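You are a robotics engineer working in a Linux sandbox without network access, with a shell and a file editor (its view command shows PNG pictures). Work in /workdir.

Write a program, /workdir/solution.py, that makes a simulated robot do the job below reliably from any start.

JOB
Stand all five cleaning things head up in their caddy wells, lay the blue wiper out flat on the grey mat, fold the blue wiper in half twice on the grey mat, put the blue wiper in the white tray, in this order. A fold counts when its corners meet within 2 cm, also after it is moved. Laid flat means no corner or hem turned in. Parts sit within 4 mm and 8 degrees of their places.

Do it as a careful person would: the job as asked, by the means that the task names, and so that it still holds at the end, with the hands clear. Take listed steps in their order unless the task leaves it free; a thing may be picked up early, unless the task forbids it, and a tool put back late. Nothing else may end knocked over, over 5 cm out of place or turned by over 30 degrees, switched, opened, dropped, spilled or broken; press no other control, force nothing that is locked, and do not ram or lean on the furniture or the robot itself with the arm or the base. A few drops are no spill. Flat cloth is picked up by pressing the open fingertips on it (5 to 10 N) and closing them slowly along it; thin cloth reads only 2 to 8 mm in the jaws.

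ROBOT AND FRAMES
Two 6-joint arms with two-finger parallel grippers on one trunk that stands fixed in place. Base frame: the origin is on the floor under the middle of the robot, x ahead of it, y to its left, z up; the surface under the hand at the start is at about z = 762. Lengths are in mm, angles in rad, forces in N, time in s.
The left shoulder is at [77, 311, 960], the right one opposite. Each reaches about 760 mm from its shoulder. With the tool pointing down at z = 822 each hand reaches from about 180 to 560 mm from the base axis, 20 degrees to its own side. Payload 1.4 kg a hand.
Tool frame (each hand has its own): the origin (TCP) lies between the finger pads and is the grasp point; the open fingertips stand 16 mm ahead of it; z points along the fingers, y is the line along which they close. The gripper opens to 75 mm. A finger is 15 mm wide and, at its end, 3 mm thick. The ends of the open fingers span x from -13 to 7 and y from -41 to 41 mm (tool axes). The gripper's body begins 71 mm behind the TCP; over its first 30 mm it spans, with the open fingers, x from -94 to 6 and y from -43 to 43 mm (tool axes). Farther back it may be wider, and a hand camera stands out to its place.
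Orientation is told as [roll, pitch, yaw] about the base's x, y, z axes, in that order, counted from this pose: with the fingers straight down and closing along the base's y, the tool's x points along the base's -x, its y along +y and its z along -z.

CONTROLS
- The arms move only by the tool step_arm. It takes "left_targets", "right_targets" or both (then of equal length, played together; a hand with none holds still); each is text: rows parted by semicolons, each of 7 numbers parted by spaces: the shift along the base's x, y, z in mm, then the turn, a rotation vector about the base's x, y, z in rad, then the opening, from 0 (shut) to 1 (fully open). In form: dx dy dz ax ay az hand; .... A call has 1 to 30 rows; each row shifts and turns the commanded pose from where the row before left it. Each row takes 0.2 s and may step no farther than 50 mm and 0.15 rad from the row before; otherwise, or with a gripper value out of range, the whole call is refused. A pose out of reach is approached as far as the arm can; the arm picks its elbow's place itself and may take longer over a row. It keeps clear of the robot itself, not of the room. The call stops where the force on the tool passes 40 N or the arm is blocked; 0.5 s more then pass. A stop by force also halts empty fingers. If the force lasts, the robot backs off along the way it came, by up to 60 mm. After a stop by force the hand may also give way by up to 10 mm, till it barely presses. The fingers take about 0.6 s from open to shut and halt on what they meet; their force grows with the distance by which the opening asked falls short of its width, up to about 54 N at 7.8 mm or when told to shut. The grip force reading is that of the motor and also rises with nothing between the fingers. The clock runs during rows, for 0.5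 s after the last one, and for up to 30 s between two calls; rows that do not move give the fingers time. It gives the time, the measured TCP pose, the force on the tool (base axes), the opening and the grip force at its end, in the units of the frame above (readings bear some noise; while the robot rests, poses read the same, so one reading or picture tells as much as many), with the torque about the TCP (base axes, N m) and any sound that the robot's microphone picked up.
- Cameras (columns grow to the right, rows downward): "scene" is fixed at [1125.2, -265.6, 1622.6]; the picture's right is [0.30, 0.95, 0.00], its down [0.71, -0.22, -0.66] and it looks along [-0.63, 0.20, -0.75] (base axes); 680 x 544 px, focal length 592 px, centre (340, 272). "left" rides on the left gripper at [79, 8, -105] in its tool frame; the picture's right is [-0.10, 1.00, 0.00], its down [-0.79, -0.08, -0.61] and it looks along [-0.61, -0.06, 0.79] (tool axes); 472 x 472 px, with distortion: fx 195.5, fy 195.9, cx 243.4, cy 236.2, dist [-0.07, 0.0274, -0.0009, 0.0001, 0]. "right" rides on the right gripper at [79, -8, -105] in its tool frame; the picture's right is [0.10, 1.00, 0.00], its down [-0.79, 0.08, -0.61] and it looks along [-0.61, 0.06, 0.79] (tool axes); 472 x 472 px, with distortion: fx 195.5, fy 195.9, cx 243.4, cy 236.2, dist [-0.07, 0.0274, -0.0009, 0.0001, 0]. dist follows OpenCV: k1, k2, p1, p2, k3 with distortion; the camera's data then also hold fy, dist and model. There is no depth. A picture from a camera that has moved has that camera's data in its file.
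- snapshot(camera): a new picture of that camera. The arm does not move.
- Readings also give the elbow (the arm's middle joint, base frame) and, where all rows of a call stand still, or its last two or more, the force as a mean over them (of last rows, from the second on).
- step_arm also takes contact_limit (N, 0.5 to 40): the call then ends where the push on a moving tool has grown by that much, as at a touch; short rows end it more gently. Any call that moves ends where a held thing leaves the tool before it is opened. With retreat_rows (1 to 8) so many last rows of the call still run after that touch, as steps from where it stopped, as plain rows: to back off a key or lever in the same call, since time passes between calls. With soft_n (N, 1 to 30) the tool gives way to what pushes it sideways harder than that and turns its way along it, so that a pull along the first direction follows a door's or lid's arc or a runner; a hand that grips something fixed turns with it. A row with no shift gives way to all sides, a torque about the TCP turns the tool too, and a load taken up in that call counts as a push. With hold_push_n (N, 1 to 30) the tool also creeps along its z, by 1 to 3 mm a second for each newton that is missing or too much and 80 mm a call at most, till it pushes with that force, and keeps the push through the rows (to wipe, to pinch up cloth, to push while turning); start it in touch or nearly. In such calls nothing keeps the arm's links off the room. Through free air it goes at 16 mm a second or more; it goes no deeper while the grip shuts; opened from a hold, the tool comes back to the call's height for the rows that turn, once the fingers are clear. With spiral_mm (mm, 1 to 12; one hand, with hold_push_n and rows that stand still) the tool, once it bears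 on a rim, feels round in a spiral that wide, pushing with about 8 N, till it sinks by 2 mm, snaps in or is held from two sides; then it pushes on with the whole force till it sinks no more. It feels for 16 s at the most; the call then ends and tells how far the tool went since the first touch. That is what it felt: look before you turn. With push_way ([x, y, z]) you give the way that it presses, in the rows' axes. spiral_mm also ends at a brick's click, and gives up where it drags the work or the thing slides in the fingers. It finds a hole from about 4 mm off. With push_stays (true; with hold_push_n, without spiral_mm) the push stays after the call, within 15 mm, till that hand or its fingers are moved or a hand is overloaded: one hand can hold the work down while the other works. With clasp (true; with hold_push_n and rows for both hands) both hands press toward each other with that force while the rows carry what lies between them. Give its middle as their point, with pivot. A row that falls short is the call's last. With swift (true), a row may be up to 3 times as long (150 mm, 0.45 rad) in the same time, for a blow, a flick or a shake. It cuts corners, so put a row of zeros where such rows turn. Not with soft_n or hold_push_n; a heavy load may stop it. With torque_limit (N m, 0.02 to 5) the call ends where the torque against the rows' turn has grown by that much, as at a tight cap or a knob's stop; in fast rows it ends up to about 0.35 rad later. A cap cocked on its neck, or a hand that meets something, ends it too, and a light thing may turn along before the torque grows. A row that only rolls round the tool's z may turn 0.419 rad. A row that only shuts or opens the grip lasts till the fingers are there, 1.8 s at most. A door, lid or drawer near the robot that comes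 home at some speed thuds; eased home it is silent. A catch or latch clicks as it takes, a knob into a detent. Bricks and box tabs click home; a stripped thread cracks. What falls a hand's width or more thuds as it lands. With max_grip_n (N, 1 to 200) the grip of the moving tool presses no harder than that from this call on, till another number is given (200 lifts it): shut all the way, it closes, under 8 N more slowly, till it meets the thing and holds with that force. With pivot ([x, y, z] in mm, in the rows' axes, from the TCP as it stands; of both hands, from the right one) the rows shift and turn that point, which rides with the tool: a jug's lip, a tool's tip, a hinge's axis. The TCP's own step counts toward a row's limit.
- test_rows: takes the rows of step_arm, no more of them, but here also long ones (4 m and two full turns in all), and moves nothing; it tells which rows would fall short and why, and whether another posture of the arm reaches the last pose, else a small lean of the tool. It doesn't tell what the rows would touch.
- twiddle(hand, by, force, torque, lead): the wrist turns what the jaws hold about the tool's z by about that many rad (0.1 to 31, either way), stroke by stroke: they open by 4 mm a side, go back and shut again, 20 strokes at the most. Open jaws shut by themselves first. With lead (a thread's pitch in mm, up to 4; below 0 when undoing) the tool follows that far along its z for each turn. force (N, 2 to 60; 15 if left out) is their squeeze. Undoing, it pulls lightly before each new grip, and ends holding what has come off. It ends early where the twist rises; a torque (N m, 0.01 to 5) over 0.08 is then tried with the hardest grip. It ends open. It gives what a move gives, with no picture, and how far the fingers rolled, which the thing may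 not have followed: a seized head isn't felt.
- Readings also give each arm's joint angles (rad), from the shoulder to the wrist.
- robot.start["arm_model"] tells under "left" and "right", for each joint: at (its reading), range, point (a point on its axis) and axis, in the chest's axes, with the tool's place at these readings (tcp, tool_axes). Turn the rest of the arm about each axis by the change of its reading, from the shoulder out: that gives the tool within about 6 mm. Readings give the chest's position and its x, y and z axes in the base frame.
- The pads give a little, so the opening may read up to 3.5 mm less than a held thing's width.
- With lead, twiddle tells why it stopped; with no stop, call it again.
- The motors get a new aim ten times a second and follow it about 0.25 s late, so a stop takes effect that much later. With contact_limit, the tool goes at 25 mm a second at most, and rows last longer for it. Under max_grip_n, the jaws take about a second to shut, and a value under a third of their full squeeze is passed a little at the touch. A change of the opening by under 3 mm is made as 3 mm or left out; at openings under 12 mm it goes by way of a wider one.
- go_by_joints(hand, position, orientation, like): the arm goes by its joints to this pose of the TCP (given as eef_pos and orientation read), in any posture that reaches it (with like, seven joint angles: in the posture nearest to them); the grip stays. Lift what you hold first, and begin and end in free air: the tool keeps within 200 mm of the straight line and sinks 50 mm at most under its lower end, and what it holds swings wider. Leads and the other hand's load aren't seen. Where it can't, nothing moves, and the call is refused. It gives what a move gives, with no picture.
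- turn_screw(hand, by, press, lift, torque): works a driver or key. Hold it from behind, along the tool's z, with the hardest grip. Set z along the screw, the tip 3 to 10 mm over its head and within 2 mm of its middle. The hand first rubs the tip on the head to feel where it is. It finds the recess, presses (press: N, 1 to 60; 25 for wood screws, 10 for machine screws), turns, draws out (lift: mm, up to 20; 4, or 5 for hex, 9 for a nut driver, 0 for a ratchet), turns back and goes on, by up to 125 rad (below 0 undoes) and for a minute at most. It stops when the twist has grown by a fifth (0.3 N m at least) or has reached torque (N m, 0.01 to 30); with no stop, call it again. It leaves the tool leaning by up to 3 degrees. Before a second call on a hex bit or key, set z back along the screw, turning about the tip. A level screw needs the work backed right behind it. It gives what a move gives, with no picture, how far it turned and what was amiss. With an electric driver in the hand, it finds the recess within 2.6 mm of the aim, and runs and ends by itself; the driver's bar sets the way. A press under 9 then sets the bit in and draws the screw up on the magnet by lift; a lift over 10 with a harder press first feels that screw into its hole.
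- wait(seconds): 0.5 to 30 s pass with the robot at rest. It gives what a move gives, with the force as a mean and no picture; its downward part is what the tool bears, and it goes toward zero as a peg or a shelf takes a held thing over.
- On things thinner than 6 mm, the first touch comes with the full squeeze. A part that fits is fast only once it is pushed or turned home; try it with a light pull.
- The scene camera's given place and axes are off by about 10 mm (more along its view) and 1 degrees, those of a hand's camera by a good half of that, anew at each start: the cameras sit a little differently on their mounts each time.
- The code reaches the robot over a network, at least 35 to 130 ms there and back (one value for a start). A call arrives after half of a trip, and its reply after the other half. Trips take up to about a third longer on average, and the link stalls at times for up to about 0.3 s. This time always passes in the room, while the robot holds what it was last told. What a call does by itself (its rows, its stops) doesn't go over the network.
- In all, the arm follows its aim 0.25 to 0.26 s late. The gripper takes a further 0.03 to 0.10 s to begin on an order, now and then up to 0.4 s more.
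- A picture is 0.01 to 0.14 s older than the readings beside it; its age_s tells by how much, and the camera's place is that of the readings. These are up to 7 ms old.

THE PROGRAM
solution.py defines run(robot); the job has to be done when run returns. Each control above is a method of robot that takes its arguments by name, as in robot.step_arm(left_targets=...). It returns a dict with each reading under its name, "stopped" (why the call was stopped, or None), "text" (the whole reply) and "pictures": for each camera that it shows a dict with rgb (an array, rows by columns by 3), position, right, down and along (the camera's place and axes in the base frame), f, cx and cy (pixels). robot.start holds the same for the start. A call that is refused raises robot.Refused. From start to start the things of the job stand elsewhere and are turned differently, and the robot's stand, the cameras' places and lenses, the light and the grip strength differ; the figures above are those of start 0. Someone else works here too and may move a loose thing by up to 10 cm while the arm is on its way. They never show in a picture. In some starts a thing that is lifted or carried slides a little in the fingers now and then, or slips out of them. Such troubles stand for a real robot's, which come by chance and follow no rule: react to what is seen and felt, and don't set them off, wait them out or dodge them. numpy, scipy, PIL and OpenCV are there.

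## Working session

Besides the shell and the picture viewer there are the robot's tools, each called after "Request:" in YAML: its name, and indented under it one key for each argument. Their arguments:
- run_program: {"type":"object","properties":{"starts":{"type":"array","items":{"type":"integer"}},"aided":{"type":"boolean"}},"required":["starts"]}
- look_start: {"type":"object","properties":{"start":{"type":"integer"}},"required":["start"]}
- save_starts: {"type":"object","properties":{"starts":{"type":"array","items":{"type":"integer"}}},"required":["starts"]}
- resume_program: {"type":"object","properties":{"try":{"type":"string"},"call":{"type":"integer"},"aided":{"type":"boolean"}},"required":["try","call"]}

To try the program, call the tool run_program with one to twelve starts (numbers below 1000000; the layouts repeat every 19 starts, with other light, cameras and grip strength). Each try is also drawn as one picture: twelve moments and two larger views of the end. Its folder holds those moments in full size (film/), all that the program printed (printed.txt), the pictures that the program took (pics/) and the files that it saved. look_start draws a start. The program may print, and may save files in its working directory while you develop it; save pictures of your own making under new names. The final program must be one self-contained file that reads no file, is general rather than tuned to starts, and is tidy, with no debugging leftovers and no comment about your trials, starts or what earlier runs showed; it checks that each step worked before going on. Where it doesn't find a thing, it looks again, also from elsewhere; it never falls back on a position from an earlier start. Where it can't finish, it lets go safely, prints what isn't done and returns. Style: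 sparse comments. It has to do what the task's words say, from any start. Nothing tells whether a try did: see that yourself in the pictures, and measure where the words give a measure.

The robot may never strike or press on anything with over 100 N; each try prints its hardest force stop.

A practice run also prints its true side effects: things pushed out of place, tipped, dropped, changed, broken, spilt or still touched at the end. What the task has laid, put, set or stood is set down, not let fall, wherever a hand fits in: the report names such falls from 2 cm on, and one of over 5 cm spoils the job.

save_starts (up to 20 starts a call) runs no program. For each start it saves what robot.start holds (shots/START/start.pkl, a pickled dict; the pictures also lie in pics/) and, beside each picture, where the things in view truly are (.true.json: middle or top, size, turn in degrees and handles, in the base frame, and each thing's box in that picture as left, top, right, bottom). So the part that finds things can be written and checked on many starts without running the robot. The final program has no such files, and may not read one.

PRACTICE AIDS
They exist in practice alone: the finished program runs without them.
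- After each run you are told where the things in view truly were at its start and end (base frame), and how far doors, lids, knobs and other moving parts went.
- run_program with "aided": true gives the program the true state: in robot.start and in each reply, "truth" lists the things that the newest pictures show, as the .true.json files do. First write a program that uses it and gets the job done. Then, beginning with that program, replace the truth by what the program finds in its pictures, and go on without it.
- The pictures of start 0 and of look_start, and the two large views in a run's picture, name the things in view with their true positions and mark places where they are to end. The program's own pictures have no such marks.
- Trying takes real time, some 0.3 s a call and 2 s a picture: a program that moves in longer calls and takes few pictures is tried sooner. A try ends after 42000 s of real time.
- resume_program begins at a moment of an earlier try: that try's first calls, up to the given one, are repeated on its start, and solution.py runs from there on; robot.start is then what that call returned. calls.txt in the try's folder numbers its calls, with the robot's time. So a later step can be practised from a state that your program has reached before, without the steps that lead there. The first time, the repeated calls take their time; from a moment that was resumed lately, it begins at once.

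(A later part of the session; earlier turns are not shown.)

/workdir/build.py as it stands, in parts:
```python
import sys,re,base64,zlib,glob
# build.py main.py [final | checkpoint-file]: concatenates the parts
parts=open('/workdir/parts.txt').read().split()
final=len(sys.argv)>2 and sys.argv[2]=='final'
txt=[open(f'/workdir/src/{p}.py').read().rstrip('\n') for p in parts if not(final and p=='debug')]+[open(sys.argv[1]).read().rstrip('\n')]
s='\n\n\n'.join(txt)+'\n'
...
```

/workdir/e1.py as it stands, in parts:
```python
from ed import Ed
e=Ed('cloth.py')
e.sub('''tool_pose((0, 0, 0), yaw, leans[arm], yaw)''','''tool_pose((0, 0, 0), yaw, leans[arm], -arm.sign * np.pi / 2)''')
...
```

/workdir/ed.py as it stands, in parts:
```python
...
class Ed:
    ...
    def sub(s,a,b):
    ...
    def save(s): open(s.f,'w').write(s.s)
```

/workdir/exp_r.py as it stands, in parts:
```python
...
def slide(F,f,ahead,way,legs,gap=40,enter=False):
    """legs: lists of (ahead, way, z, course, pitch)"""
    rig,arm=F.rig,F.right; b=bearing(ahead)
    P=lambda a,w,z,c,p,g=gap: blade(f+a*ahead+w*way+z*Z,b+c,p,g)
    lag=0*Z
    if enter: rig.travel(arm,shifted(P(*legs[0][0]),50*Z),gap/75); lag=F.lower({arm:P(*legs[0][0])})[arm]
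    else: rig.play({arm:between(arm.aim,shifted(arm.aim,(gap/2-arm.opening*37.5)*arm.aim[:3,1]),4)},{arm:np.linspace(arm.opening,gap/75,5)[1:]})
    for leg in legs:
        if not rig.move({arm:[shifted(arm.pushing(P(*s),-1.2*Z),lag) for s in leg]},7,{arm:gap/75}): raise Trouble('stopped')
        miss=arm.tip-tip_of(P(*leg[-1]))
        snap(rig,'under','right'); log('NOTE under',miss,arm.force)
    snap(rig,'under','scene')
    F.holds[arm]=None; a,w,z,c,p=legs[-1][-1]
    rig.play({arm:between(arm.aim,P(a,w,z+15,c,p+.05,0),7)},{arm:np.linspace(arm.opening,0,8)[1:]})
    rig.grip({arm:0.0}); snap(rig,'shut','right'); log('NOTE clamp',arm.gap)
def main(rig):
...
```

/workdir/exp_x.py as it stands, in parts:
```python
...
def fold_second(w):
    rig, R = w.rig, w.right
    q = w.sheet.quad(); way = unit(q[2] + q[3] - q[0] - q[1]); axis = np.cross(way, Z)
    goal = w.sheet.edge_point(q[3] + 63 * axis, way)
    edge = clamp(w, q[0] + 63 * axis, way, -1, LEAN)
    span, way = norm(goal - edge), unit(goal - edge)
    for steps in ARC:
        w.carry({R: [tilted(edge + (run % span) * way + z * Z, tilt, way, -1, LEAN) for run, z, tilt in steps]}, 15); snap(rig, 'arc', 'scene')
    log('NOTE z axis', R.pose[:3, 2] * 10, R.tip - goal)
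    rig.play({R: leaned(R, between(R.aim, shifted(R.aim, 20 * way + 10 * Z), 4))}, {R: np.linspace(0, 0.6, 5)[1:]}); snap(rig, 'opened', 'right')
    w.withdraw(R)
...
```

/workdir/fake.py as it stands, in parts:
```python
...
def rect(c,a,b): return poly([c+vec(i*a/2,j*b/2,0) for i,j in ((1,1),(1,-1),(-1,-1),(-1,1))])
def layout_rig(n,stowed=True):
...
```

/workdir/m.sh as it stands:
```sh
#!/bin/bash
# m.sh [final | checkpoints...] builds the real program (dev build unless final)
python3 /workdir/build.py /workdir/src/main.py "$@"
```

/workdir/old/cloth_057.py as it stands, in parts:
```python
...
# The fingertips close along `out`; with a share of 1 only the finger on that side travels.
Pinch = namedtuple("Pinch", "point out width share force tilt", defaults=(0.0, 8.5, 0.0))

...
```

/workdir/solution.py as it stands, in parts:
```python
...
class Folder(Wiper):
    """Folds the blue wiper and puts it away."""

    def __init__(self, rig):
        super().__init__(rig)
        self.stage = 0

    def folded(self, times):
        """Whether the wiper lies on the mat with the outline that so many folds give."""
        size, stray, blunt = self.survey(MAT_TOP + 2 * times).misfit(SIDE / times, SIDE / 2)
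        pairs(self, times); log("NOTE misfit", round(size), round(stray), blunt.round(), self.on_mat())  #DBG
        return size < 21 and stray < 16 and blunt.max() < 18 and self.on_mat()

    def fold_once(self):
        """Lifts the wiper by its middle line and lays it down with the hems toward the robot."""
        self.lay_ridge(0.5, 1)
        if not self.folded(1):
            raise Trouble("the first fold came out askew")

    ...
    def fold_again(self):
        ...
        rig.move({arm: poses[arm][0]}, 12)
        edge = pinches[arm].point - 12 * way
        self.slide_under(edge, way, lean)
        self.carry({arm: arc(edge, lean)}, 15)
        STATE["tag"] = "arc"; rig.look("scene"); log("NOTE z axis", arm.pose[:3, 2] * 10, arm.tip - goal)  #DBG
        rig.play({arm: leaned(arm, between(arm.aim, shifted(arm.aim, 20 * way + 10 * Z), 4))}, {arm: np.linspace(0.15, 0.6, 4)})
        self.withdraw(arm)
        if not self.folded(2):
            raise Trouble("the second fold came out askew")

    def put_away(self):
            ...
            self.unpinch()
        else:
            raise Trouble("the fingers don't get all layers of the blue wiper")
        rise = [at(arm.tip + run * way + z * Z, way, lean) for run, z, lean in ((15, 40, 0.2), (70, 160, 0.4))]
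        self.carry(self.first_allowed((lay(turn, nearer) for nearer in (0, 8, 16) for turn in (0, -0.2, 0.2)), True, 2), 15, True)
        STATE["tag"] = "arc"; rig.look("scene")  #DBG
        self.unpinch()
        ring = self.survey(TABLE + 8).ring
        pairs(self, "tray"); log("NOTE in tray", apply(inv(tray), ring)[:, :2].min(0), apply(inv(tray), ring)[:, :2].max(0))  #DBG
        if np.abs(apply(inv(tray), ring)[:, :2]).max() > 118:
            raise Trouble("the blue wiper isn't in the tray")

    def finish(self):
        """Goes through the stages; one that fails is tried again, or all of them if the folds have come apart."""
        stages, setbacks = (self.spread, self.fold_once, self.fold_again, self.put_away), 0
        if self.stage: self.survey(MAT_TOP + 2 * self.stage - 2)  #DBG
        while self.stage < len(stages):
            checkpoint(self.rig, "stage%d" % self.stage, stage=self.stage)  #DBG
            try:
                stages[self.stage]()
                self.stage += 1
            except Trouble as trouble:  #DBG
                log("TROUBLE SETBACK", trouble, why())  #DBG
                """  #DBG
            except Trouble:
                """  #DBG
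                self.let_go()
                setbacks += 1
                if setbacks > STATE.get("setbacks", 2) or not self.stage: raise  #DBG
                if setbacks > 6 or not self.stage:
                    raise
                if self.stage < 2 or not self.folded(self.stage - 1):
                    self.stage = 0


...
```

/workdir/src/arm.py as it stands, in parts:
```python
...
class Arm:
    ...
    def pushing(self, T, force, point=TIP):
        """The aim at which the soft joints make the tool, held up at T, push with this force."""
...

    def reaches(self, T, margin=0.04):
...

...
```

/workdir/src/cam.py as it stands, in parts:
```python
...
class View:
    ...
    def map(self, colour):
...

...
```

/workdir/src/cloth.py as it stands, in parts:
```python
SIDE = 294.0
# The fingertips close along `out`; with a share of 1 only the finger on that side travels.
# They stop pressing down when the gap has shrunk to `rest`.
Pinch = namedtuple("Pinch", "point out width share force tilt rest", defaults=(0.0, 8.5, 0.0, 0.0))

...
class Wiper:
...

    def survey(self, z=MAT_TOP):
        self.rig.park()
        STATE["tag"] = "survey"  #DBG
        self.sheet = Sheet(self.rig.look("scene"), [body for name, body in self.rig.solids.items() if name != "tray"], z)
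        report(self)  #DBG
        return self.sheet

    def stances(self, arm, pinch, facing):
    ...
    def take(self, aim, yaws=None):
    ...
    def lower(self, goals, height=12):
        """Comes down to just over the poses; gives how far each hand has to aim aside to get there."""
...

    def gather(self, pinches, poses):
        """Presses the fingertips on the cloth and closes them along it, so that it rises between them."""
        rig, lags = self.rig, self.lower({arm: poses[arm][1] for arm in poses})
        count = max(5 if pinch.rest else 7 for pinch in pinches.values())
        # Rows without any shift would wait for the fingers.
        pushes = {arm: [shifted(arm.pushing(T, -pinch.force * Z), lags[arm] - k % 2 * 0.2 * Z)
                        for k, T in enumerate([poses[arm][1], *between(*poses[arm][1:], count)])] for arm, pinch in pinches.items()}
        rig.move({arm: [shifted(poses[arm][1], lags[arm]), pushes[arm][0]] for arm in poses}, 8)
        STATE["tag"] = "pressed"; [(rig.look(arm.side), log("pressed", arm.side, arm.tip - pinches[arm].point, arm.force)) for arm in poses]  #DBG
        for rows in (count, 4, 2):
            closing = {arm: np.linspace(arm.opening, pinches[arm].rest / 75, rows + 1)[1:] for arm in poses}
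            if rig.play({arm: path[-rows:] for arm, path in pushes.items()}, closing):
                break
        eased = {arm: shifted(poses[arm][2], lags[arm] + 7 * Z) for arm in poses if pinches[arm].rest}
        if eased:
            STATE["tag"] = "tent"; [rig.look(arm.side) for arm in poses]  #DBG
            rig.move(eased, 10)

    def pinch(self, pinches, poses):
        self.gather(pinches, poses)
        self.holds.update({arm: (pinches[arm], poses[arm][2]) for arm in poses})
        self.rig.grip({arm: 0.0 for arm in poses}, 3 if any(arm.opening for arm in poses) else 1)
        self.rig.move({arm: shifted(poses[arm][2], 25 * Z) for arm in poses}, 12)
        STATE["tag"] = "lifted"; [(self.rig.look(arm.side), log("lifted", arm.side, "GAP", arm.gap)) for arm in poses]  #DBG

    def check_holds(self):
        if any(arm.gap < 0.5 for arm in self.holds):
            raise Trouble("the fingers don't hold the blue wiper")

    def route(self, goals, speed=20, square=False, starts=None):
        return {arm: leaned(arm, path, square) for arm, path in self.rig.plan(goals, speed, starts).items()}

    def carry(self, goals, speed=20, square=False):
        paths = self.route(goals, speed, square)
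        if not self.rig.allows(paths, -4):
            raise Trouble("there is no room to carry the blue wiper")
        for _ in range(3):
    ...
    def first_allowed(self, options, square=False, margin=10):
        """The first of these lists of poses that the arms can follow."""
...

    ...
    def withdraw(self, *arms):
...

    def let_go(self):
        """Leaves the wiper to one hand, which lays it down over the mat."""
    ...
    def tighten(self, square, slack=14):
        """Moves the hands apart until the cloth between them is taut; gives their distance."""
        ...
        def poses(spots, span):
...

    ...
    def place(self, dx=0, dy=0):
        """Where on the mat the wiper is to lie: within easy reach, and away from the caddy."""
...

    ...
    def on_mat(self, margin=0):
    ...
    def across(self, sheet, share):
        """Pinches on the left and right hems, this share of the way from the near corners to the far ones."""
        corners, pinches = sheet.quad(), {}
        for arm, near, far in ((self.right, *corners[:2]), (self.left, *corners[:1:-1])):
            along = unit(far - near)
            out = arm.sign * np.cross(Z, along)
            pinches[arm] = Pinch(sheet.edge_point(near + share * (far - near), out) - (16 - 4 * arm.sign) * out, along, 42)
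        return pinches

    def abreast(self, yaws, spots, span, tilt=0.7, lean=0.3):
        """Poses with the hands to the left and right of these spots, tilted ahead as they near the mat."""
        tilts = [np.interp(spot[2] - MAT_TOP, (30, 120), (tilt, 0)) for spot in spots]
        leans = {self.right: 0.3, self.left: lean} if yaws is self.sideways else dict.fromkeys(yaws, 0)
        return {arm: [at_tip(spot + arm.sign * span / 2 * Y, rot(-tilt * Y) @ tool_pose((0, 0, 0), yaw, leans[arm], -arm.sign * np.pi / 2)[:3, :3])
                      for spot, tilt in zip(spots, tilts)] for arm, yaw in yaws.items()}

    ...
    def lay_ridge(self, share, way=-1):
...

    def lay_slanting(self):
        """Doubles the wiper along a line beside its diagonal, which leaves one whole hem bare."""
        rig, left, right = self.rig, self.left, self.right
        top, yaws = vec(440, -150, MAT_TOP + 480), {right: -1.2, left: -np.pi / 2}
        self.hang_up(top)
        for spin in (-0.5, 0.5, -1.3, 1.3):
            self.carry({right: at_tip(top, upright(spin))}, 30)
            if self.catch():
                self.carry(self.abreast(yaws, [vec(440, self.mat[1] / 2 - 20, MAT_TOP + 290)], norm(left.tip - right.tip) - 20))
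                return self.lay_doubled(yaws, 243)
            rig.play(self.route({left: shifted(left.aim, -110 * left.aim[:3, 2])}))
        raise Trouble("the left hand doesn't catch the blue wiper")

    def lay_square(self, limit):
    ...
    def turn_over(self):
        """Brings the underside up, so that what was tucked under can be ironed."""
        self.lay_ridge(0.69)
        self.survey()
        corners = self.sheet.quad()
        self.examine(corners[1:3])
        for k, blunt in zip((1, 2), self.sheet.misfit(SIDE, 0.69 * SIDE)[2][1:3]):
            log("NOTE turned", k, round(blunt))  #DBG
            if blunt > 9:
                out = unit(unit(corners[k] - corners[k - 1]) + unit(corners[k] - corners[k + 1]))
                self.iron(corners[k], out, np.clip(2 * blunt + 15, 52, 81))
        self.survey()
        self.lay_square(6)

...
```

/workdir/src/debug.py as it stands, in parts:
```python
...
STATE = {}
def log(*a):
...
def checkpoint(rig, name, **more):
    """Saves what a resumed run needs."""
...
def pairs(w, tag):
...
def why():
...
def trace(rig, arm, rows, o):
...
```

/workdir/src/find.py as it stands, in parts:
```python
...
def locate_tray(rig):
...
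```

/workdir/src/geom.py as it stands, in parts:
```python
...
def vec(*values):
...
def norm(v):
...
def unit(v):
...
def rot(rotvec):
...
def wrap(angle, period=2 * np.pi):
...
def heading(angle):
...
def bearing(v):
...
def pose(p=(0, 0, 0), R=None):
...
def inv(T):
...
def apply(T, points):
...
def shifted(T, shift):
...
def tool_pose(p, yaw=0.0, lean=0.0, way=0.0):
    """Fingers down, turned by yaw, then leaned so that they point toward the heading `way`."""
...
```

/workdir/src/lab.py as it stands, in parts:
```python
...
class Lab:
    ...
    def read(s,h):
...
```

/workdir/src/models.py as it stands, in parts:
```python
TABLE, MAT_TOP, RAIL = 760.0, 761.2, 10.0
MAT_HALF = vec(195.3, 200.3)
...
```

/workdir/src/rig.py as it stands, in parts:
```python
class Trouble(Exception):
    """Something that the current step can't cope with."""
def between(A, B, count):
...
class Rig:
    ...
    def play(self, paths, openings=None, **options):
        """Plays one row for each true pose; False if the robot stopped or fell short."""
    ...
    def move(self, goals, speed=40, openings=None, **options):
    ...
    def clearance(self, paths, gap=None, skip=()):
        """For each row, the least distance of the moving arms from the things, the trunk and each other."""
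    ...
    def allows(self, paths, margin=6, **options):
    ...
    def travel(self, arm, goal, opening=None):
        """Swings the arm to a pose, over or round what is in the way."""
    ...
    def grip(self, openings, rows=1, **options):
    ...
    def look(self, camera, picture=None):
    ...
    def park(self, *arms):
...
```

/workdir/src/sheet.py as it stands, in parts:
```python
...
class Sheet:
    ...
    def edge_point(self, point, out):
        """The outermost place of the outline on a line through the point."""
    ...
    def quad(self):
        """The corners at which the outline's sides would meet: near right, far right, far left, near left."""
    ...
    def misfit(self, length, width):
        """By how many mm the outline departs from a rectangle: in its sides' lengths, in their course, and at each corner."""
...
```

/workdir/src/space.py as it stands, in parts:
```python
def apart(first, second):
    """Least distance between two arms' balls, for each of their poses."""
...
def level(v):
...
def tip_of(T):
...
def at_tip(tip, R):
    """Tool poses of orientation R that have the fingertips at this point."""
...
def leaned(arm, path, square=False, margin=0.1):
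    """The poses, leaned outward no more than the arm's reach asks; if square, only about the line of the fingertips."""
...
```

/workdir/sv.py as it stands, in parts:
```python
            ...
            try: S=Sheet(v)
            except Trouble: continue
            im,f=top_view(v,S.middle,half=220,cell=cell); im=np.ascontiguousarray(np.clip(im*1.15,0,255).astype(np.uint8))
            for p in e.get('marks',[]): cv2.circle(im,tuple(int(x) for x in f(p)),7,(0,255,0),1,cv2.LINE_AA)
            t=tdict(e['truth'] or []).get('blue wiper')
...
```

View /workdir/v/a.png

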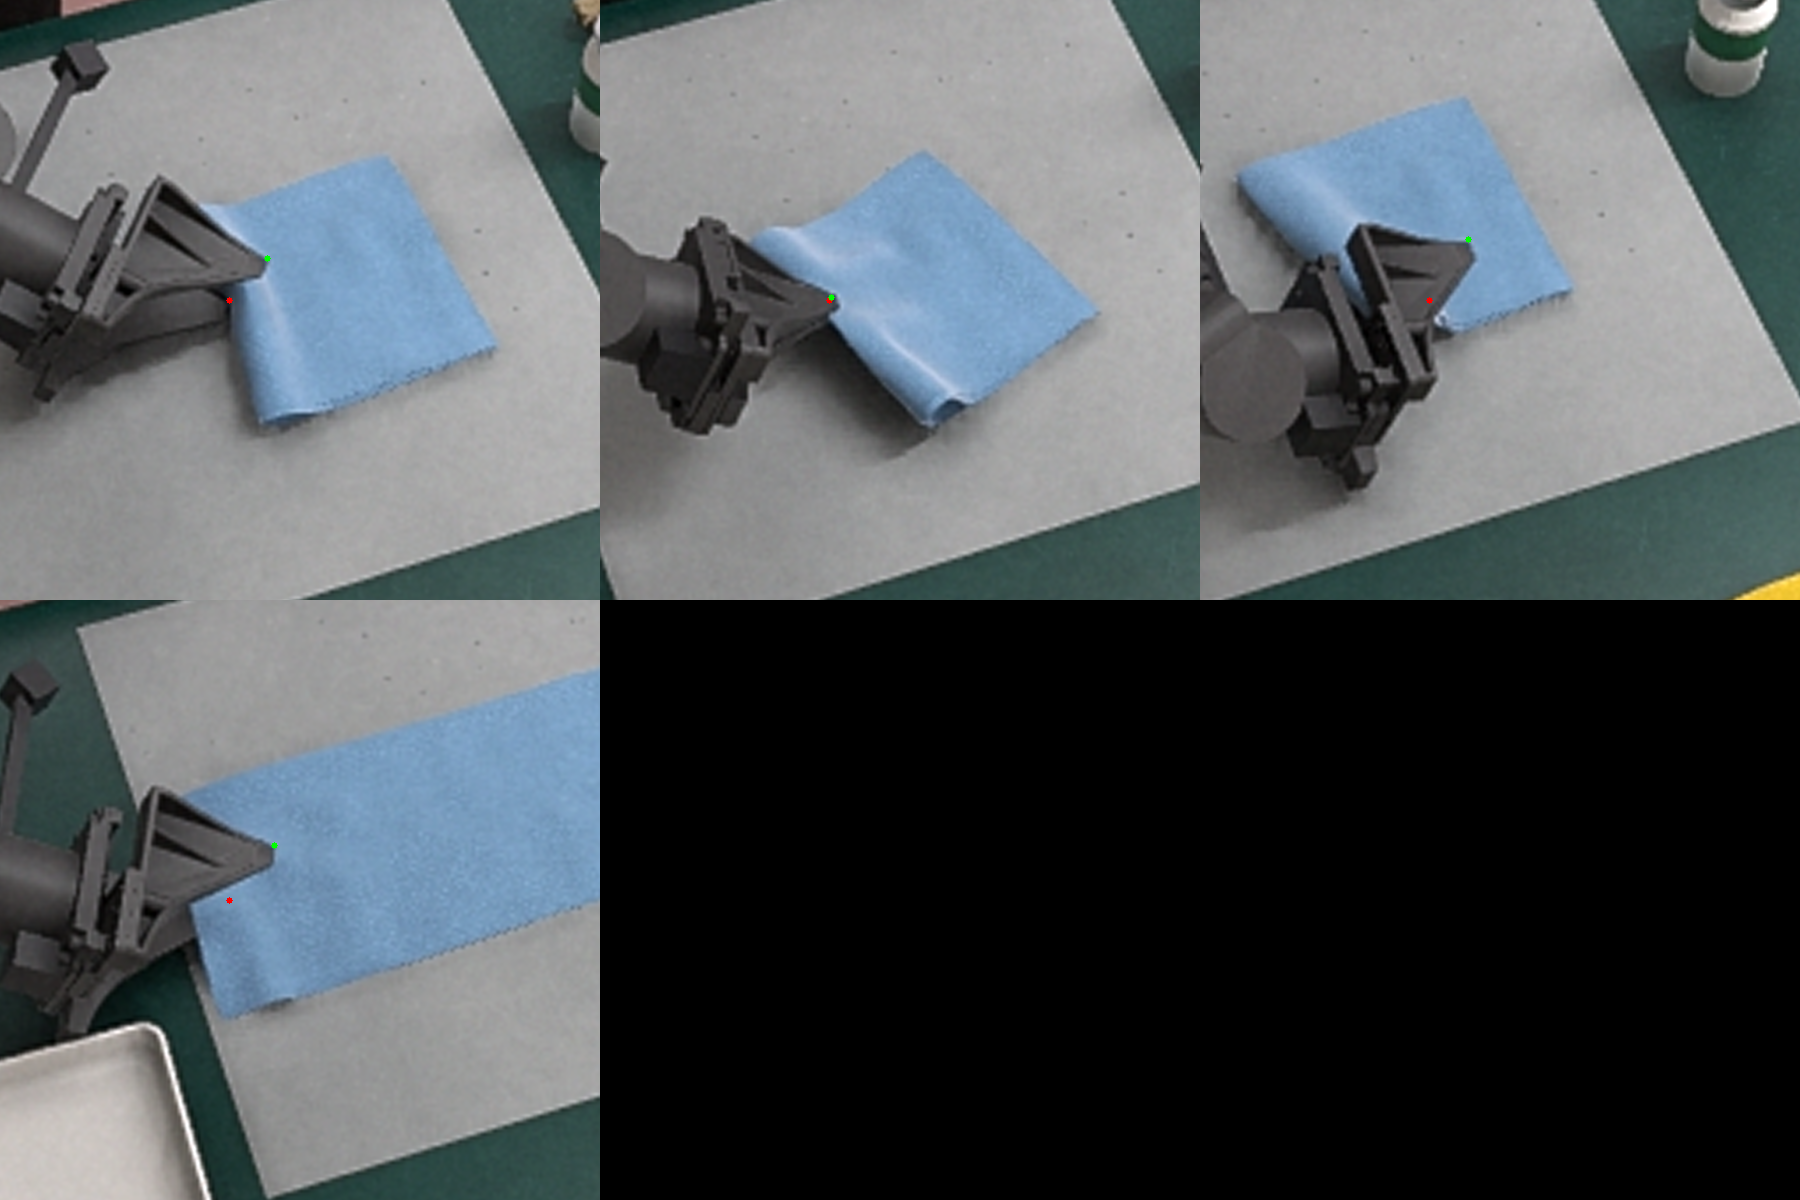

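```bash
cd /workdir && cat ed.py && cat t_f.py && cat > src/folds.py <<'E'
def blade(tip, course, pitch, gap=0.0, flip=0.0):
    """The hand on its side, pointing along the course, with its lower fingertip at this point; then turned over about x."""
    T = at_tip(vec(*tip), rot(-flip * X) @ tool_pose((0, 0, 0), course - np.pi / 2, np.pi / 2 - pitch, course)[:3, :3])
    return shifted(T, gap / 2 * T[:3, 1])


def frame_at(point, left):
    return pose(point, rot((bearing(left) - np.pi / 2) * Z))


class Folder(Wiper):
    """Folds the blue wiper and puts it away."""

    COURSES = (1.15, 1.3, 1.45, 1.57)

    def __init__(self, rig):
        super().__init__(rig)
        self.stage = 0

    @staticmethod
    def lying_down(tip):
        return [blade(tip + shift, *rest) for shift, *rest in ((8 * Z, 0.35, 0.6), (vec(4, 0, 6), 0.45, 0.55, 66))]

    @staticmethod
    def furrow(far_right, course):
        """The lower finger's way along under the strip's right end."""
        spots = (((-130, 20, 4), 0.8, 0.52), ((-129, 18, 3), course, 0.44), ((-65, 18, 3), course, 0.44), ((-62, 25, 4), course, 0.44))
        return [far_right @ blade(*spot, 66) for spot in spots]

    def fold_once(self):
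        """Lays the wiper down doubled, with the crease toward the robot; the right hand's lower finger stays under it."""
        rig, arm = self.rig, self.right
        places = itertools.product(self.COURSES, (20, 30, 40, 10, 0, -10, -20), (405, 385, 365, 430))
        ends = ((course, vec(x, self.mat[1] + dy, MAT_TOP)) for course, dy, x in places)
        ends = [end for course, end in ends
                if rig.allows({arm: self.lying_down(end) + self.furrow(pose(end + vec(135, -155, 0)), course)}, 12, gap=66)]
        self.lift_ridge(0.5)
        self.lay_doubled(self.sideways, SIDE / 2 - 21, ends)
        self.slip_off(self.left)
        rig.park(self.left)
        shut, opened = self.lying_down(vec(*tip_of(arm.aim)[:2], MAT_TOP))
        rig.move({arm: shut}, 10)
        rig.play({arm: between(shut, opened, 8)}, {arm: np.linspace(0, 66 / 75, 9)[1:]})
        STATE["tag"] = "half"; rig.look("right")  #DBG
        size, stray, blunt = self.glance(MAT_TOP + 2).misfit(SIDE, SIDE / 2)
        pairs(self, 1); log("NOTE misfit", round(size), round(stray), blunt.round(), self.on_mat(), (arm.tip - self.mat).round())  #DBG
        if size > 25 or blunt[1:].max() > 18 or not self.on_mat():
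            raise Trouble("the first fold came out askew")

    def slide(self, poses, lag=0 * Z):
        """Slides the lower finger over the mat and clamps what lies on it."""
        rig, arm = self.rig, self.right
        self.holds[arm] = None
        if not rig.move({arm: [shifted(arm.pushing(T, -1.2 * Z), lag) for T in poses]}, 7):
            raise Trouble("the finger doesn't get under the blue wiper")
        STATE["tag"] = "under"; rig.look("right"); log("NOTE under", arm.tip - tip_of(poses[-1]), arm.force)  #DBG
        shut = shifted(poses[-1], 15 * Z - arm.opening * 75 / 2 * poses[-1][:3, 1])
        shut = at_tip(tip_of(shut), shut[:3, :3] @ rot(0.05 * X))
        rig.play({arm: between(arm.aim, shut, 7)}, {arm: np.linspace(arm.opening, 0, 8)[1:]})
        rig.grip({arm: 0.0})
        STATE["tag"] = "shut"; rig.look("right"); log("NOTE clamp", arm.gap)  #DBG

    def trailing(self, left):
        """The far and near corners of the end that trails from the right hand."""
        sheet = self.glance(MAT_TOP + 2)
        sheet.blue[(sheet.GRID - self.right.tip) @ left < 60] = 0
        sheet.trace()
        return sheet.quad()[2:]

    def fold_again(self):
        """Clamps the strip's right end in the middle, draws the strip within reach and turns the end over like a page."""
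        rig, arm = self.rig, self.right
        _, far_right, far_left, _ = self.sheet.quad()
        left = unit(far_left - far_right)
        frame = frame_at(far_right, left)
        course = max(self.COURSES, key=lambda course: min(5, rig.clearance({arm: self.furrow(frame, course)}, 66).min()))
        self.slide(self.furrow(frame, course))
        self.check_holds()
        x = apply(inv(frame), arm.tip)[0]
        turn = ((-252, 42, 0.6), (-219, 58, 1.2), (-174, 62, 1.55), (-124, 62, 1.55), (-70, 50, 1.3), (-32, 22, 1.1))
        arc = lambda frame: [frame @ blade((x, y, z), course, 0.47, 0, flip) for y, z, flip in turn]
        back = next((back for back in range(0, 170, 10) if arm.reaches(arc(frame_at(far_left - back * left, left))[-3:], 0).all()), 170)
        log("NOTE course", course, "back", back, "x", round(x))  #DBG
        if back:
            self.carry({arm: [frame @ blade((x, y, 36), course, 0.47) for y in (25, 30 - back)]}, 14)
            STATE["tag"] = "drawn"  #DBG
            far_left, near_left = self.trailing(left)
            left = np.cross(Z, unit(far_left - near_left))
            pairs(self, "drawn")  #DBG
        self.carry({arm: arc(frame_at(far_left, left))}, 15)
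        STATE["tag"] = "arc"; rig.look("scene"); log("NOTE z axis", arm.pose[:3, 2] * 10, arm.tip - far_left)  #DBG
        rig.play({arm: leaned(arm, between(arm.aim, shifted(arm.aim, 30 * left + 12 * Z), 5))}, {arm: np.linspace(0.15, 0.7, 5)})
        self.withdraw(arm)
        if not (self.folded() and self.on_mat()):
            raise Trouble("the second fold came out askew")

    def folded(self, z=MAT_TOP + 4):
        size, stray, blunt = self.survey(z).misfit(SIDE / 2, SIDE / 2)
        pairs(self, 2); log("NOTE misfit", round(size), round(stray), blunt.round(), self.on_mat())  #DBG
        return size < 21 and stray < 16 and blunt.max() < 18

    def scoop(self):
        """Clamps all four layers of the packet at its second crease."""
        rig, arm = self.rig, self.right
        near_right, far_right, far_left, near_left = self.sheet.quad()
        frame = frame_at((near_right + far_right) / 2, far_left + near_left - far_right - near_right)
        at = lambda depth, course: frame @ blade(((depth - 70) / np.tan(course), depth, 2), course, 0.39, 56)
        course = next((course for course in self.COURSES if rig.allows({arm: [at(-18, course), at(70, course)]}, 5, gap=56)), None)
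        if course is None:
            raise Trouble("there is no room to take the folded wiper")
        rig.travel(arm, shifted(at(-18, course), 50 * Z), 56 / 75)
        lag = self.lower({arm: at(-18, course)})[arm]
        self.slide([at(depth, course) for depth in (-18, -10, 70)], lag)
        if arm.gap < 4:
            rig.play({arm: between(arm.aim, shifted(at(70, course), 5 * Z), 6)}, {arm: np.linspace(0, 56 / 75, 7)[1:]})
            self.slide([at(depth, course) for depth in (75, 95)])
        self.check_holds()
        return frame[:3, 1], course

    def put_away(self):
        """Trails the packet low, crease first, over the tray's rim and draws the finger out from under it."""
        rig, arm, tray = self.rig, self.right, locate_tray(self.rig)
        tray = pose(vec(*tray[:2, 3], TABLE + 4), rot(wrap(4 * bearing(tray[:3, 0])) / 4 * Z))
        left, course = self.scoop()
        start, gate = vec(*arm.tip[:2], MAT_TOP), apply(tray, 185 * Y)
        held = lambda frame, spot, course, flip=0.5: frame @ blade(spot, course, 0, 0, flip)
        final = next((c for c in np.arange(course, 0.7, -0.05) if arm.reaches([held(tray, (0, y, 30), c) for y in (185, -50)]).all()), 0.7)
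        self.carry({arm: [held(frame_at(start, left), (0, -15, 35), course),
                          held(frame_at(0.7 * start + 0.3 * gate, left + unit(start - gate)), (0, 0, 35), final),
                          held(tray, (0, 185, 40), final), held(tray, (0, 135, 42), final)]}, 16)
        STATE["tag"] = "gate"; rig.look("scene")  #DBG
        self.carry({arm: [held(tray, (0, 90, 42), final), held(tray, (0, 45, 38), final)]}, 16)
        ring = apply(inv(tray), self.glance(TABLE + 27).ring)
        tip = apply(inv(tray), arm.tip)
        x = np.clip(tip[0] - (ring[:, 0].min() + ring[:, 0].max()) / 2, -25, 25)
        y = np.clip(tip[1] - ring[:, 1].max() + 72, -62, 0)
        log("NOTE over rim", tip.round(), ring[:, :2].min(0), ring[:, :2].max(0), round(x), round(y), course, round(final, 2))  #DBG
        ways = ({arm: [held(tray, (x, y, 22), final, flip), held(tray, (x - 25, y - 55, 46), final, flip)]} for flip in (0.5, 0.65, 0.8, 0.95))
        down, out = self.first_allowed(ways, margin=6)[arm]
        self.carry({arm: down}, 14)
        STATE["tag"] = "down"; rig.look("scene")  #DBG
        rig.play({arm: leaned(arm, between(down, out, 8))}, {arm: 0.35})
        self.withdraw(arm)
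        neat, ring = self.folded(TABLE + 8), apply(inv(tray), self.sheet.ring)
        log("NOTE in tray", ring[:, :2].min(0), ring[:, :2].max(0))  #DBG
        if not neat or np.abs(ring[:, :2]).max() > 118:
            raise Trouble("the blue wiper doesn't lie folded in the tray")

    def finish(self):
        """Goes through the stages, and begins anew where the folds have come apart."""
        stages, setbacks = (self.spread, self.fold_once, self.fold_again, self.put_away), 0
        if self.stage == 2: self.glance(MAT_TOP + 2); self.holds[self.right] = None  #DBG
        elif self.stage: self.survey(MAT_TOP + 2 * self.stage - 2)  #DBG
        while self.stage < len(stages):
            checkpoint(self.rig, "stage%d" % self.stage, stage=self.stage)  #DBG
            try:
                stages[self.stage]()
                self.stage += 1
            except Trouble as trouble:  #DBG
                log("TROUBLE SETBACK", trouble, why())  #DBG
                """  #DBG
            except Trouble:
                """  #DBG
                self.let_go()
                setbacks += 1
                if setbacks > SETBACKS or not self.stage: raise  #DBG
                if setbacks > 6 or not self.stage:
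                    raise
                if self.stage < 3 or not self.folded():
                    self.stage = 0
E
echo "SETBACKS = 0" >> src/debug.py
cat > /tmp/e.py <<'E'
from ed import Ed
e=Ed('cloth.py')
e.sub('''    def survey(self, z=MAT_TOP):
        self.rig.park()
        STATE["tag"] = "survey"  #DBG
        self.sheet =''','''    def survey(self, z=MAT_TOP):
        self.rig.park()
        STATE["tag"] = "survey"  #DBG
        return self.glance(z)

    def glance(self, z):
        self.sheet =''')
s=e.s if hasattr(e,'s') else None
e.save()
import re
t=open('src/cloth.py').read()
a=t.index('    def abreast('); b=t.index('    def lay_slanting(')
t=t[:a]+'''    def abreast(self, yaws, spots, span, lean=0.3):
        """Poses with the hands to the left and right of these spots, tilted ahead as they near the mat."""
        tilts = [np.interp(spot[2] - MAT_TOP, (30, 120), (0.7, 0)) for spot in spots]
        leans = {self.right: 0.3, self.left: lean} if yaws is self.sideways else dict.fromkeys(yaws, 0)
        return {arm: [at_tip(spot + arm.sign * span / 2 * Y, rot(-tilt * Y) @ tool_pose((0, 0, 0), yaw, leans[arm], -arm.sign * np.pi / 2)[:3, :3])
                      for spot, tilt in zip(spots, tilts)] for arm, yaw in yaws.items()}

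    def lay_doubled(self, yaws, drop, ends=None):
        """Draws the hanging wiper taut and lays it down toward the robot, doubled along the line between the hands."""
        def lay(lean, drag, end):
            steps = ((drop + drag, drop + 7), (drop + drag - 80, drop - 21), (drag - 35, 40), (drag - 70, 20), (0, 8))
            spots = np.array([end + vec(back, 0, z) for back, z in steps])
            if slanting:
                # A corner hangs beyond each hand: the left one is trailed out sideways, the right one is kept off the mat.
                spots += [(0, 20, 0), (0, 20, 0), (0, 20, 25), (0, -5, 15), (0, -40, 3)]
            paths = self.abreast(yaws, spots, span, lean)
            paths[self.right] = [shifted(T, slanting * z * Z) for T, z in zip(paths[self.right], (0, 0, 25, 40, 52))]
            return {arm: [*path, shifted(path[-1], vec(0, 45 * arm.sign, 7))] for arm, path in paths.items()}

        slanting, span = yaws is not self.sideways, self.tighten(False) + 5
        STATE["tag"] = "hang"; self.rig.look("scene")  #DBG
        if ends is None:
            x, y = max(self.mat[0] - 170, 315), min(self.place()[1], self.mat[1] - np.clip(self.mat[1] / 2, -12, 42))
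            ends = [vec(x + dx, y + dy, MAT_TOP) for dx in (0, 15, 30, 50) for dy in (0, 15, -10, 30, -30, 55, -55)]
        paths = self.first_allowed((lay(lean, drag, end) for drag in (110, 95, 80, 60) for end in ends for lean in (0.3, 0.05)), False, 4)
        self.carry({arm: path[:-1] for arm, path in paths.items()}, 18)
        STATE["tag"] = "down"; self.rig.look("scene")  #DBG

    def slip_off(self, *arms):
        """Draws the fingers sideways off the crease."""
        paths = self.route({arm: [arm.aim, shifted(arm.aim, vec(0, 45 * arm.sign, 7))] for arm in arms}, 8)
        self.rig.play(paths, {arm: max(0.2, arm.opening) for arm in arms})
        self.withdraw(*arms)
        self.doubled = not self.holds

    def lift_ridge(self, share):
        self.take(lambda sheet: self.across(sheet, share), self.sideways)
        middle = level(self.left.tip + self.right.tip) / 2 + (MAT_TOP + share * SIDE + 10) * Z
        self.carry(self.abreast(self.sideways, [middle], norm(self.left.tip - self.right.tip)))

'''+t[b:]
t=t.replace('''                return self.lay_doubled(yaws, 243)
''','''                self.lay_doubled(yaws, 243)
                rig.grip({right: 0.5}, 4)
                return self.slip_off(right, left)
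''').replace('''        self.lay_ridge(0.69)
''','''        self.lift_ridge(0.69)
        self.lay_doubled(self.sideways, 0.69 * SIDE - 21)
        self.slip_off(self.right, self.left)
''').replace('''# They stop pressing down when the gap has shrunk to `rest`.
Pinch = namedtuple("Pinch", "point out width share force tilt rest", defaults=(0.0, 8.5, 0.0, 0.0))''','''Pinch = namedtuple("Pinch", "point out width share force tilt", defaults=(0.0, 8.5, 0.0))''')
a=t.index('    def gather('); b=t.index('    def check_holds(')
t=t[:a]+'''    def pinch(self, pinches, poses):
        """Presses the fingertips on the cloth and closes them along it, so that it rises between them."""
        rig, lags = self.rig, self.lower({arm: poses[arm][1] for arm in poses})
        # Rows without any shift would wait for the fingers.
        pushes = {arm: [shifted(arm.pushing(T, -pinch.force * Z), lags[arm] - k % 2 * 0.2 * Z)
                        for k, T in enumerate([poses[arm][1], *between(*poses[arm][1:], 7)])] for arm, pinch in pinches.items()}
        rig.move({arm: [shifted(poses[arm][1], lags[arm]), pushes[arm][0]] for arm in poses}, 8)
        STATE["tag"] = "pressed"; [log("pressed", arm.side, arm.tip - pinches[arm].point, arm.force) for arm in poses]  #DBG
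        for rows in (7, 4, 2):
            closing = {arm: np.linspace(arm.opening, 0, rows + 1)[1:] for arm in poses}
            if rig.play({arm: path[-rows:] for arm, path in pushes.items()}, closing):
                break
        self.holds.update({arm: (pinches[arm], poses[arm][2]) for arm in poses})
        rig.grip({arm: 0.0 for arm in poses}, 3 if any(arm.opening for arm in poses) else 1)
        rig.move({arm: shifted(poses[arm][2], 25 * Z) for arm in poses}, 12)
        STATE["tag"] = "lifted"; [(self.rig.look(arm.side), log("lifted", arm.side, "GAP", arm.gap)) for arm in poses]  #DBG

'''+t[b:]
open('src/cloth.py','w').write(t)
E
PYTHONPATH=. python3 /tmp/e.py; grep -n "def locate_tray" -A22 src/*.py
```

```text
import re
class Ed:
    def __init__(s,f): s.f='/workdir/src/'+f; s.s=open(s.f).read()
    def sub(s,a,b):
        assert s.s.count(a)==1,(s.s.count(a),a); s.s=s.s.replace(a,b)
    def method(s,name,new):
        m=re.search(r'(    @staticmethod\n)?    def %s\(.*?(?=\n    def |\n    @|\n\n\n|\Z)'%name,s.s,re.S); assert m,name
        rest=s.s[m.end():]; s.s=s.s[:m.start()]+(new.rstrip('\n')+('' if rest.startswith('\n\n') else '\n') if new else '')+(rest if new else rest[1:])
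    def save(s): open(s.f,'w').write(s.s)
exec(open('fake.py').read())
msgs=[]
def log(*a): msgs.append(' '.join(map(str,a)))
def pairs(*a): pass
Folder.check=lambda *a: None
for n in map(int,sys.argv[1:]):
    rig=layout_rig(n); w=Folder(rig); rig.park(); msgs.clear(); rig.robot.taut=270
    try:
        w.sheet=rect(w.place(),294,294); st='one'; orig=w.withdraw
        def wd(*arms): w.mid=(w.left.tip+w.right.tip)/2; w.last=w.right.aim; orig(*arms)
        w.withdraw=wd
        w.fold_once(); c=vec(w.mid[0]-10+21-73.5,w.mid[1],MAT_TOP); rig.park(); rig.robot.taut=None
        w.sheet=rect(c,147,294); st='two'; w.fold_again(); rig.park()
        w.sheet=rect(c+73.5*Y,147,147); st='tray'; f=rig.robot.reply
        def rep(): r=f(); r['right_finger_gap']=max(8,r['right_finger_gap']); return r
        rig.robot.reply=rep; w.survey=lambda z: rect(rig.solids['tray'].pose[:3,3],147,147); w.put_away()
        print(n,'ok',(c-w.mat)[:2].round(),[m[5:32] for m in msgs if 'z axis' in m],[m[11:15] for m in msgs if 'under' in m],(w.last[:3,2]*10).round(),apply(inv(rig.solids['tray'].pose),tip_of(w.last)).round(),round(rig.robot.t))
    except Trouble as t: print(n,st,t,why())
src/find.py:103:def locate_tray(rig):
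src/find.py-104-    arm, views, beside = rig.right, [], rig.mat.gap(FIELD + MAT_TOP * Z) > 5
src/find.py-105-    for place in (None, tool_pose((480, -330, 970), 0, 0.4, 0), tool_pose((480, -150, 970), -0.8, 0.4, -0.8)):
src/find.py-106-        if place is not None:
src/find.py-107-            rig.travel(arm, leaned(arm, place)[0])
src/find.py-108-        views.append(rig.look("scene" if place is None else arm.side))
src/find.py-109-        tray = fitted(views, TRAY, likely_boxes(views, "tray", (110, 110), TABLE + 12, np.arange(18) * np.pi / 36, beside))
src/find.py-110-        compare(rig, "tray", "wiper tray", tray) if 0 else log("tray", tray and "%.2f" % tray.share, tray and truth(rig, "wiper tray") and level(tray.pose[:3, 3] - fixed(rig, truth(rig, "wiper tray")["top"])))  #DBG
src/find.py-111-        if tray and tray.share > 0.45:
src/find.py-112-            rig.solids["tray"] = tray
src/find.py-113-            return tray.pose
src/find.py-114-    raise Trouble("the white tray isn't in sight")
```

```bash
cd /workdir && cat > t_f.py <<'E'
exec(open('fake.py').read())
import time
msgs=[]
def log(*a): msgs.append(' '.join(map(str,a)))
def pairs(*a): pass
def trace(*a): pass
def locate_tray(rig): return rig.solids['tray'].pose
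for n in map(int,sys.argv[1:]):
    rig=layout_rig(n); w=Folder(rig); rig.park(); msgs.clear(); rig.robot.taut=262; R=rig.right; t0=time.process_time(); out=[]
    play=rig.play; worst=[200,'']
    def pl(paths,*a,**k):
        c=rig.clearance({a:np.array(p) for a,p in paths.items()}).min() if len({len(p) for p in paths.values()})==1 else 200
        if c<worst[0]: worst[:]=round(c),st
        return play(paths,*a,**k)
    rig.play=pl
    def setg(f):
        def g(z): w.sheet=f(); return w.sheet
        w.glance=g
    try:
        w.sheet=rect(w.place(),294,294); st='one'
        setg(lambda: rect(level(R.tip-33*R.pose[:3,1])+vec(-19+75,-21+147,0),150,294))
        w.fold_once(); rig.robot.taut=None; out.append((w.sheet.quad()[0][0].round(),(w.sheet.middle-w.mat)[1].round()))
        st='two'; c=[w.sheet.middle]
        def g():
            if R.tip[2]<900: c[0]=level(R.tip)+vec(-13,122,0); return rect(c[0],150,294)
            return rect(c[0]+75*Y,150,144)
        setg(g); w.fold_again(); out.append([m[5:32] for m in msgs if 'z axis' in m or 'course' in m])
        st='tray'; f=rig.robot.reply
        def rep(): r=f(); r['right_finger_gap']=max(8,r['right_finger_gap']); return r
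        rig.robot.reply=rep
        setg(lambda: rect(level(R.tip)+40*Y,147,144) if R.tip[2]<900 else rect(rig.solids['tray'].pose[:3,3],147,147))
        w.put_away()
        print(n,'ok',w.mat[:2],out,[m[-18:] for m in msgs if 'over rim' in m],worst,round(time.process_time()-t0))
    except Trouble as t: print(n,st,w.mat[:2],out,t,why())
E
./m.sh >/dev/null; (python3 t_f.py 0 1 2 3 4 5 6 7 8 > /tmp/a.txt 2>&1 & python3 t_f.py 9 10 11 12 13 14 15 16 17 18 > /tmp/b.txt 2>&1; wait); cat /tmp/a.txt /tmp/b.txt | sed 's/np.float64//g'
```

```text
0 ok [455. -50.] [((390.0), (35.0)), ['course 1.15 back 40 x -62', 'z axis [ 3.64 -0.35 -9.31] ']] ['.] 1 -38 1.15 0.95'] [0, 'two'] 3
1 ok [ 455. -100.] [((350.0), (15.0)), ['course 1.15 back 0 x -62', 'z axis [ 3.64 -0.35 -9.31] ']] ['8] -3 -46 1.15 0.7'] [9, 'tray'] 3
2 ok [405. -50.] [((388.0), (35.0)), ['course 1.15 back 40 x -62', 'z axis [ 3.64 -0.34 -9.31] ']] ['78] 4 -45 1.15 1.1'] [0, 'two'] 3
3 ok [405.  50.] [((348.0), (15.0)), ['course 1.15 back 90 x -62', 'z axis [ 3.64 -0.35 -9.31] ']] ['8] 0 -40 1.15 1.05'] [10, 'tray'] 3
4 ok [505.  50.] [((388.0), (15.0)), ['course 1.15 back 120 x -62', 'z axis [ 3.64 -0.34 -9.31] ']] ['8] -2 -44 1.15 0.9'] [8, 'tray'] 3
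5 ok [505.   0.] [((370.0), (15.0)), ['course 1.15 back 60 x -62', 'z axis [ 3.64 -0.34 -9.31] ']] ['.] 1 -38 1.15 0.95'] [8, 'tray'] 3
6 ok [405.   0.] [((348.0), (35.0)), ['course 1.15 back 60 x -62', 'z axis [ 3.64 -0.35 -9.31] ']] ['] -2 -44 1.15 1.05'] [4, 'two'] 4
7 one [405. 100.] [] the hands can't get at the blue wiper r reach 0.17 0/6 j5 beam 85 room -15 tray apart 235
8 ok [455.  50.] [((348.0), (15.0)), ['course 1.15 back 90 x -62', 'z axis [ 3.64 -0.35 -9.31] ']] ['9] 1 -40 1.15 1.05'] [10, 'tray'] 3
9 one [455. 100.] [] there is no room to lay the blue wiper down r reach -0.04 7/11 j5 beam 115 room 81 tray; l reach 0.26 0/11 j3 beam 112 room 112 alcohol dispenser apart 101
10 ok [455.   0.] [((348.0), (25.0)), ['course 1.15 back 50 x -62', 'z axis [ 3.64 -0.35 -9.31] ']] ['] -1 -43 1.15 0.95'] [8, 'tray'] 3
11 ok [405.   0.] [((350.0), (15.0)), ['course 1.15 back 40 x -62', 'z axis [ 3.64 -0.35 -9.31] ']] ['6] -2 -44 1.15 0.9'] [8, 'tray'] 3
12 tray [405.  50.] [((388.0), (35.0)), ['course 1.15 back 140 x -62', 'z axis [ 3.64 -0.34 -9.31] ']] there is no room to take the folded wiper r reach 0.28 0/2 j4 beam 176 room -1 tray apart 440
13 ok [505.   0.] [((388.0), (15.0)), ['course 1.15 back 70 x -62', 'z axis [ 3.64 -0.35 -9.31] ']] ['91] 6 -47 1.15 0.9'] [8, 'tray'] 3
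14 tray [405.  50.] [((390.0), (35.0)), ['course 1.15 back 140 x -62', 'z axis [ 3.64 -0.34 -9.31] ']] there is no room to take the folded wiper r reach 0.28 0/2 j4 beam 178 room 3 tray apart 442
15 ok [455.  50.] [((390.0), (15.0)), ['course 1.15 back 120 x -62', 'z axis [ 3.64 -0.34 -9.31] ']] ['1] 0 -42 1.15 0.95'] [8, 'tray'] 2
16 ok [ 505. -100.] [((368.0), (15.0)), ['course 1.15 back 0 x -62', 'z axis [ 3.64 -0.34 -9.31] ']] ['.] 1 -38 1.15 0.75'] [7, 'tray'] 2
17 ok [405. -50.] [((348.0), (35.0)), ['course 1.15 back 10 x -62', 'z axis [ 3.64 -0.34 -9.31] ']] ['] -5 -48 1.15 0.85'] [2, 'two'] 3
18 ok [ 455. -100.] [((348.0), (15.0)), ['course 1.15 back 0 x -62', 'z axis [ 3.64 -0.35 -9.31] ']] ['.7] 4 -44 1.15 0.9'] [8, 'tray'] 3
```

```bash
cd /workdir && cat > /tmp/e.py <<'E'
from ed import Ed
e=Ed('cloth.py')
e.sub('''        def lay(lean, drag, end):
            steps = ((drop + drag, drop + 7), (drop + drag - 80, drop - 21), (drag - 35, 40), (drag - 70, 20), (0, 8))
            spots = np.array([end + vec(back, 0, z) for back, z in steps])
''','''        def lay(lean, drag, end):
            steps = ((drop + drag, drop + 7), (drop + drag - 80, drop - 21), (drag - 35, 40), (drag - 70, 20), (0, 8))
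            spots = np.array([vec(back, 0, z) for back, z in steps])
''')
e.sub('''            return {arm: [*path, shifted(path[-1], vec(0, 45 * arm.sign, 7))] for arm, path in paths.items()}''','''            return {arm: end @ [*path, shifted(path[-1], vec(0, 45 * arm.sign, 7))] for arm, path in paths.items()}''')
e.sub('''[vec(x + dx, y + dy, MAT_TOP) for dx''','''[pose((x + dx, y + dy, MAT_TOP)) for dx''')
e.sub('''np.interp(spot[2] - MAT_TOP, (30, 120), (0.7, 0))''','''np.interp(spot[2], (30, 120), (0.7, 0))''')
e.sub('''tilted ahead as they near the mat''','''tilted ahead as they near the level z = 0''')
e.sub('''        paths = self.route({arm: [arm.aim, shifted(arm.aim, vec(0, 45 * arm.sign, 7))] for arm in arms}, 8)''','''        left = unit(level(self.left.tip - self.right.tip))
        paths = self.route({arm: [arm.aim, shifted(arm.aim, 45 * arm.sign * left + 7 * Z)] for arm in arms}, 8)''')
e.sub('''            pinches[arm] = Pinch(sheet.edge_point(near + share * (far - near), out) - (16 - 4 * arm.sign) * out, along, 42)''','''            point = sheet.edge_point(near + share * (far - near), out) - (16 - 4 * arm.sign) * out
            pinches[arm] = Pinch(point, heading(max(bearing(along), bearing(point - arm.chain.base) - 0.45)), 42)''')
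e.sub('''        middle = level(self.left.tip + self.right.tip) / 2 + (MAT_TOP + share * SIDE + 10) * Z
''','''        x, y, _ = (self.left.tip + self.right.tip) / 2
        middle = vec(x, min(y, 45), MAT_TOP + share * SIDE + 10)
''')
e.save()
E
PYTHONPATH=. python3 /tmp/e.py; ./m.sh >/dev/null; cat > k4.py <<'E'
exec(open('fake.py').read())
def trace(*a): pass
def log(*a): pass
turn = ((-252, 42, 0.6), (-219, 58, 1.2), (-174, 62, 1.55), (-124, 62, 1.55), (-70, 50, 1.3), (-32, 22, 1.1))
for n in map(int,sys.argv[1:]):
    rig=layout_rig(n); F=Folder(rig); m=F.mat; arm=rig.right; rig.park(); F.tighten=lambda s:262; F.carry=lambda *a:None; rig.look=lambda c:None
    out=[]
    for t in (.15,.3,.45):
        o=[]
        for x in (365,395,425):
            s=''
            for dy in (-40,-25,-10,5,20):
                end=pose(vec(x,m[1]+dy,MAT_TOP),rot(t*Z))
                c=apply(end,np.array([(a,b,0) for a in (-15,137) for b in (-155,141)]))
                if (np.abs(c-m)[:,:2]>MAT_HALF-10).any(): s+='m'; continue
                if not rig.allows({arm:end@(F.lying_down(-133*Y)+F.furrow(pose((135,-155,0)),1.15))},12,gap=66): s+='t' if 'tray' in why() and float(why().split()[8])<=12 else 'b'; continue
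                try: F.lay_doubled(F.sideways,126,[end])
                except Trouble: s+='l'; continue
                back=next(b for b in range(0,400,20) if arm.reaches(end@[blade((73,141+y-b,z),1.15,.47,0,f) for y,z,f in turn[-3:]],0).all())
                s+=str(min(9,back//20))
            o.append(s)
        out.append(' '.join(o))
    print('%2d %3d %4d'%(n,*m[:2]),' | '.join(out))
E
(python3 k4.py 0 1 2 3 4 5 6 7 8 > /tmp/a.txt 2>&1 & python3 k4.py 9 10 11 12 13 14 15 16 17 18 > /tmp/b.txt 2>&1; wait); cat /tmp/a.txt /tmp/b.txt
```

```text
 0 455  -50 mtttt mtttt mtttt | mtttm mtttm mtttm | tttmm tttmm tttmm
 1 455 -100 mttt0 mtttt mtttt | mtt0m mtttm mtttm | tttmm tttmm tttmm
 2 405  -50 mtttt mtttt mtttt | mtttm mtttm mmmmm | tttmm tttmm mmmmm
 3 405   50 mtttt mtttt mtttt | mtt3m mtttm mmmmm | tttmm tttmm mmmmm
 4 505   50 m2345 mtttt mtttt | mmmmm mtttm mtttm | mmmmm tttmm tttmm
 5 505    0 mttt2 mtttt mtttt | mmmmm mtttm mtttm | mmmmm tttmm tttmm
 6 405    0 mtttt mtttt mtttt | mtttm mtttm mmmmm | tttmm tttmm mmmmm
 7 405  100 mtttt mtttt mtttt | mtttm mtttm mmmmm | tttmm tttmm mmmmm
 8 455   50 mttt5 mttt6 mtttt | mtt3m mtttm mtttm | tttmm tttmm tttmm
 9 455  100 mttt7 mttt9 mtttt | mttlm mtttm mtttm | tttmm tttmm tttmm
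10 455    0 mtttt mtttt mtttt | mtttm mtttm mtttm | tttmm tttmm tttmm
11 405    0 mttt2 mttt3 mtttt | mtt0m mtttm mmmmm | tttmm tttmm mmmmm
12 405   50 mtttt mtttt mtttt | mtttm mtttm mmmmm | tttmm tttmm mmmmm
13 505    0 m0012 m0123 mttt5 | mmmmm mt01m mtttm | mmmmm ttlmm tt0mm
14 405   50 mtttt mtttt mtttt | mtttm mtttm mmmmm | tttmm tttmm mmmmm
15 455   50 m2345 mtttt mtttt | mtttm mtttm mtttm | ttlmm tttmm tttmm
16 505 -100 mttt0 mtttt mtttt | mmmmm mtttm mtttm | mmmmm tttmm tttmm
17 405  -50 mtttt mtttt mtttt | mtttm mtttm mmmmm | tttmm tttmm mmmmm
18 455 -100 mtttt mtttt mtttt | mtttm mtttm mtttm | tttmm tttmm tttmm
```

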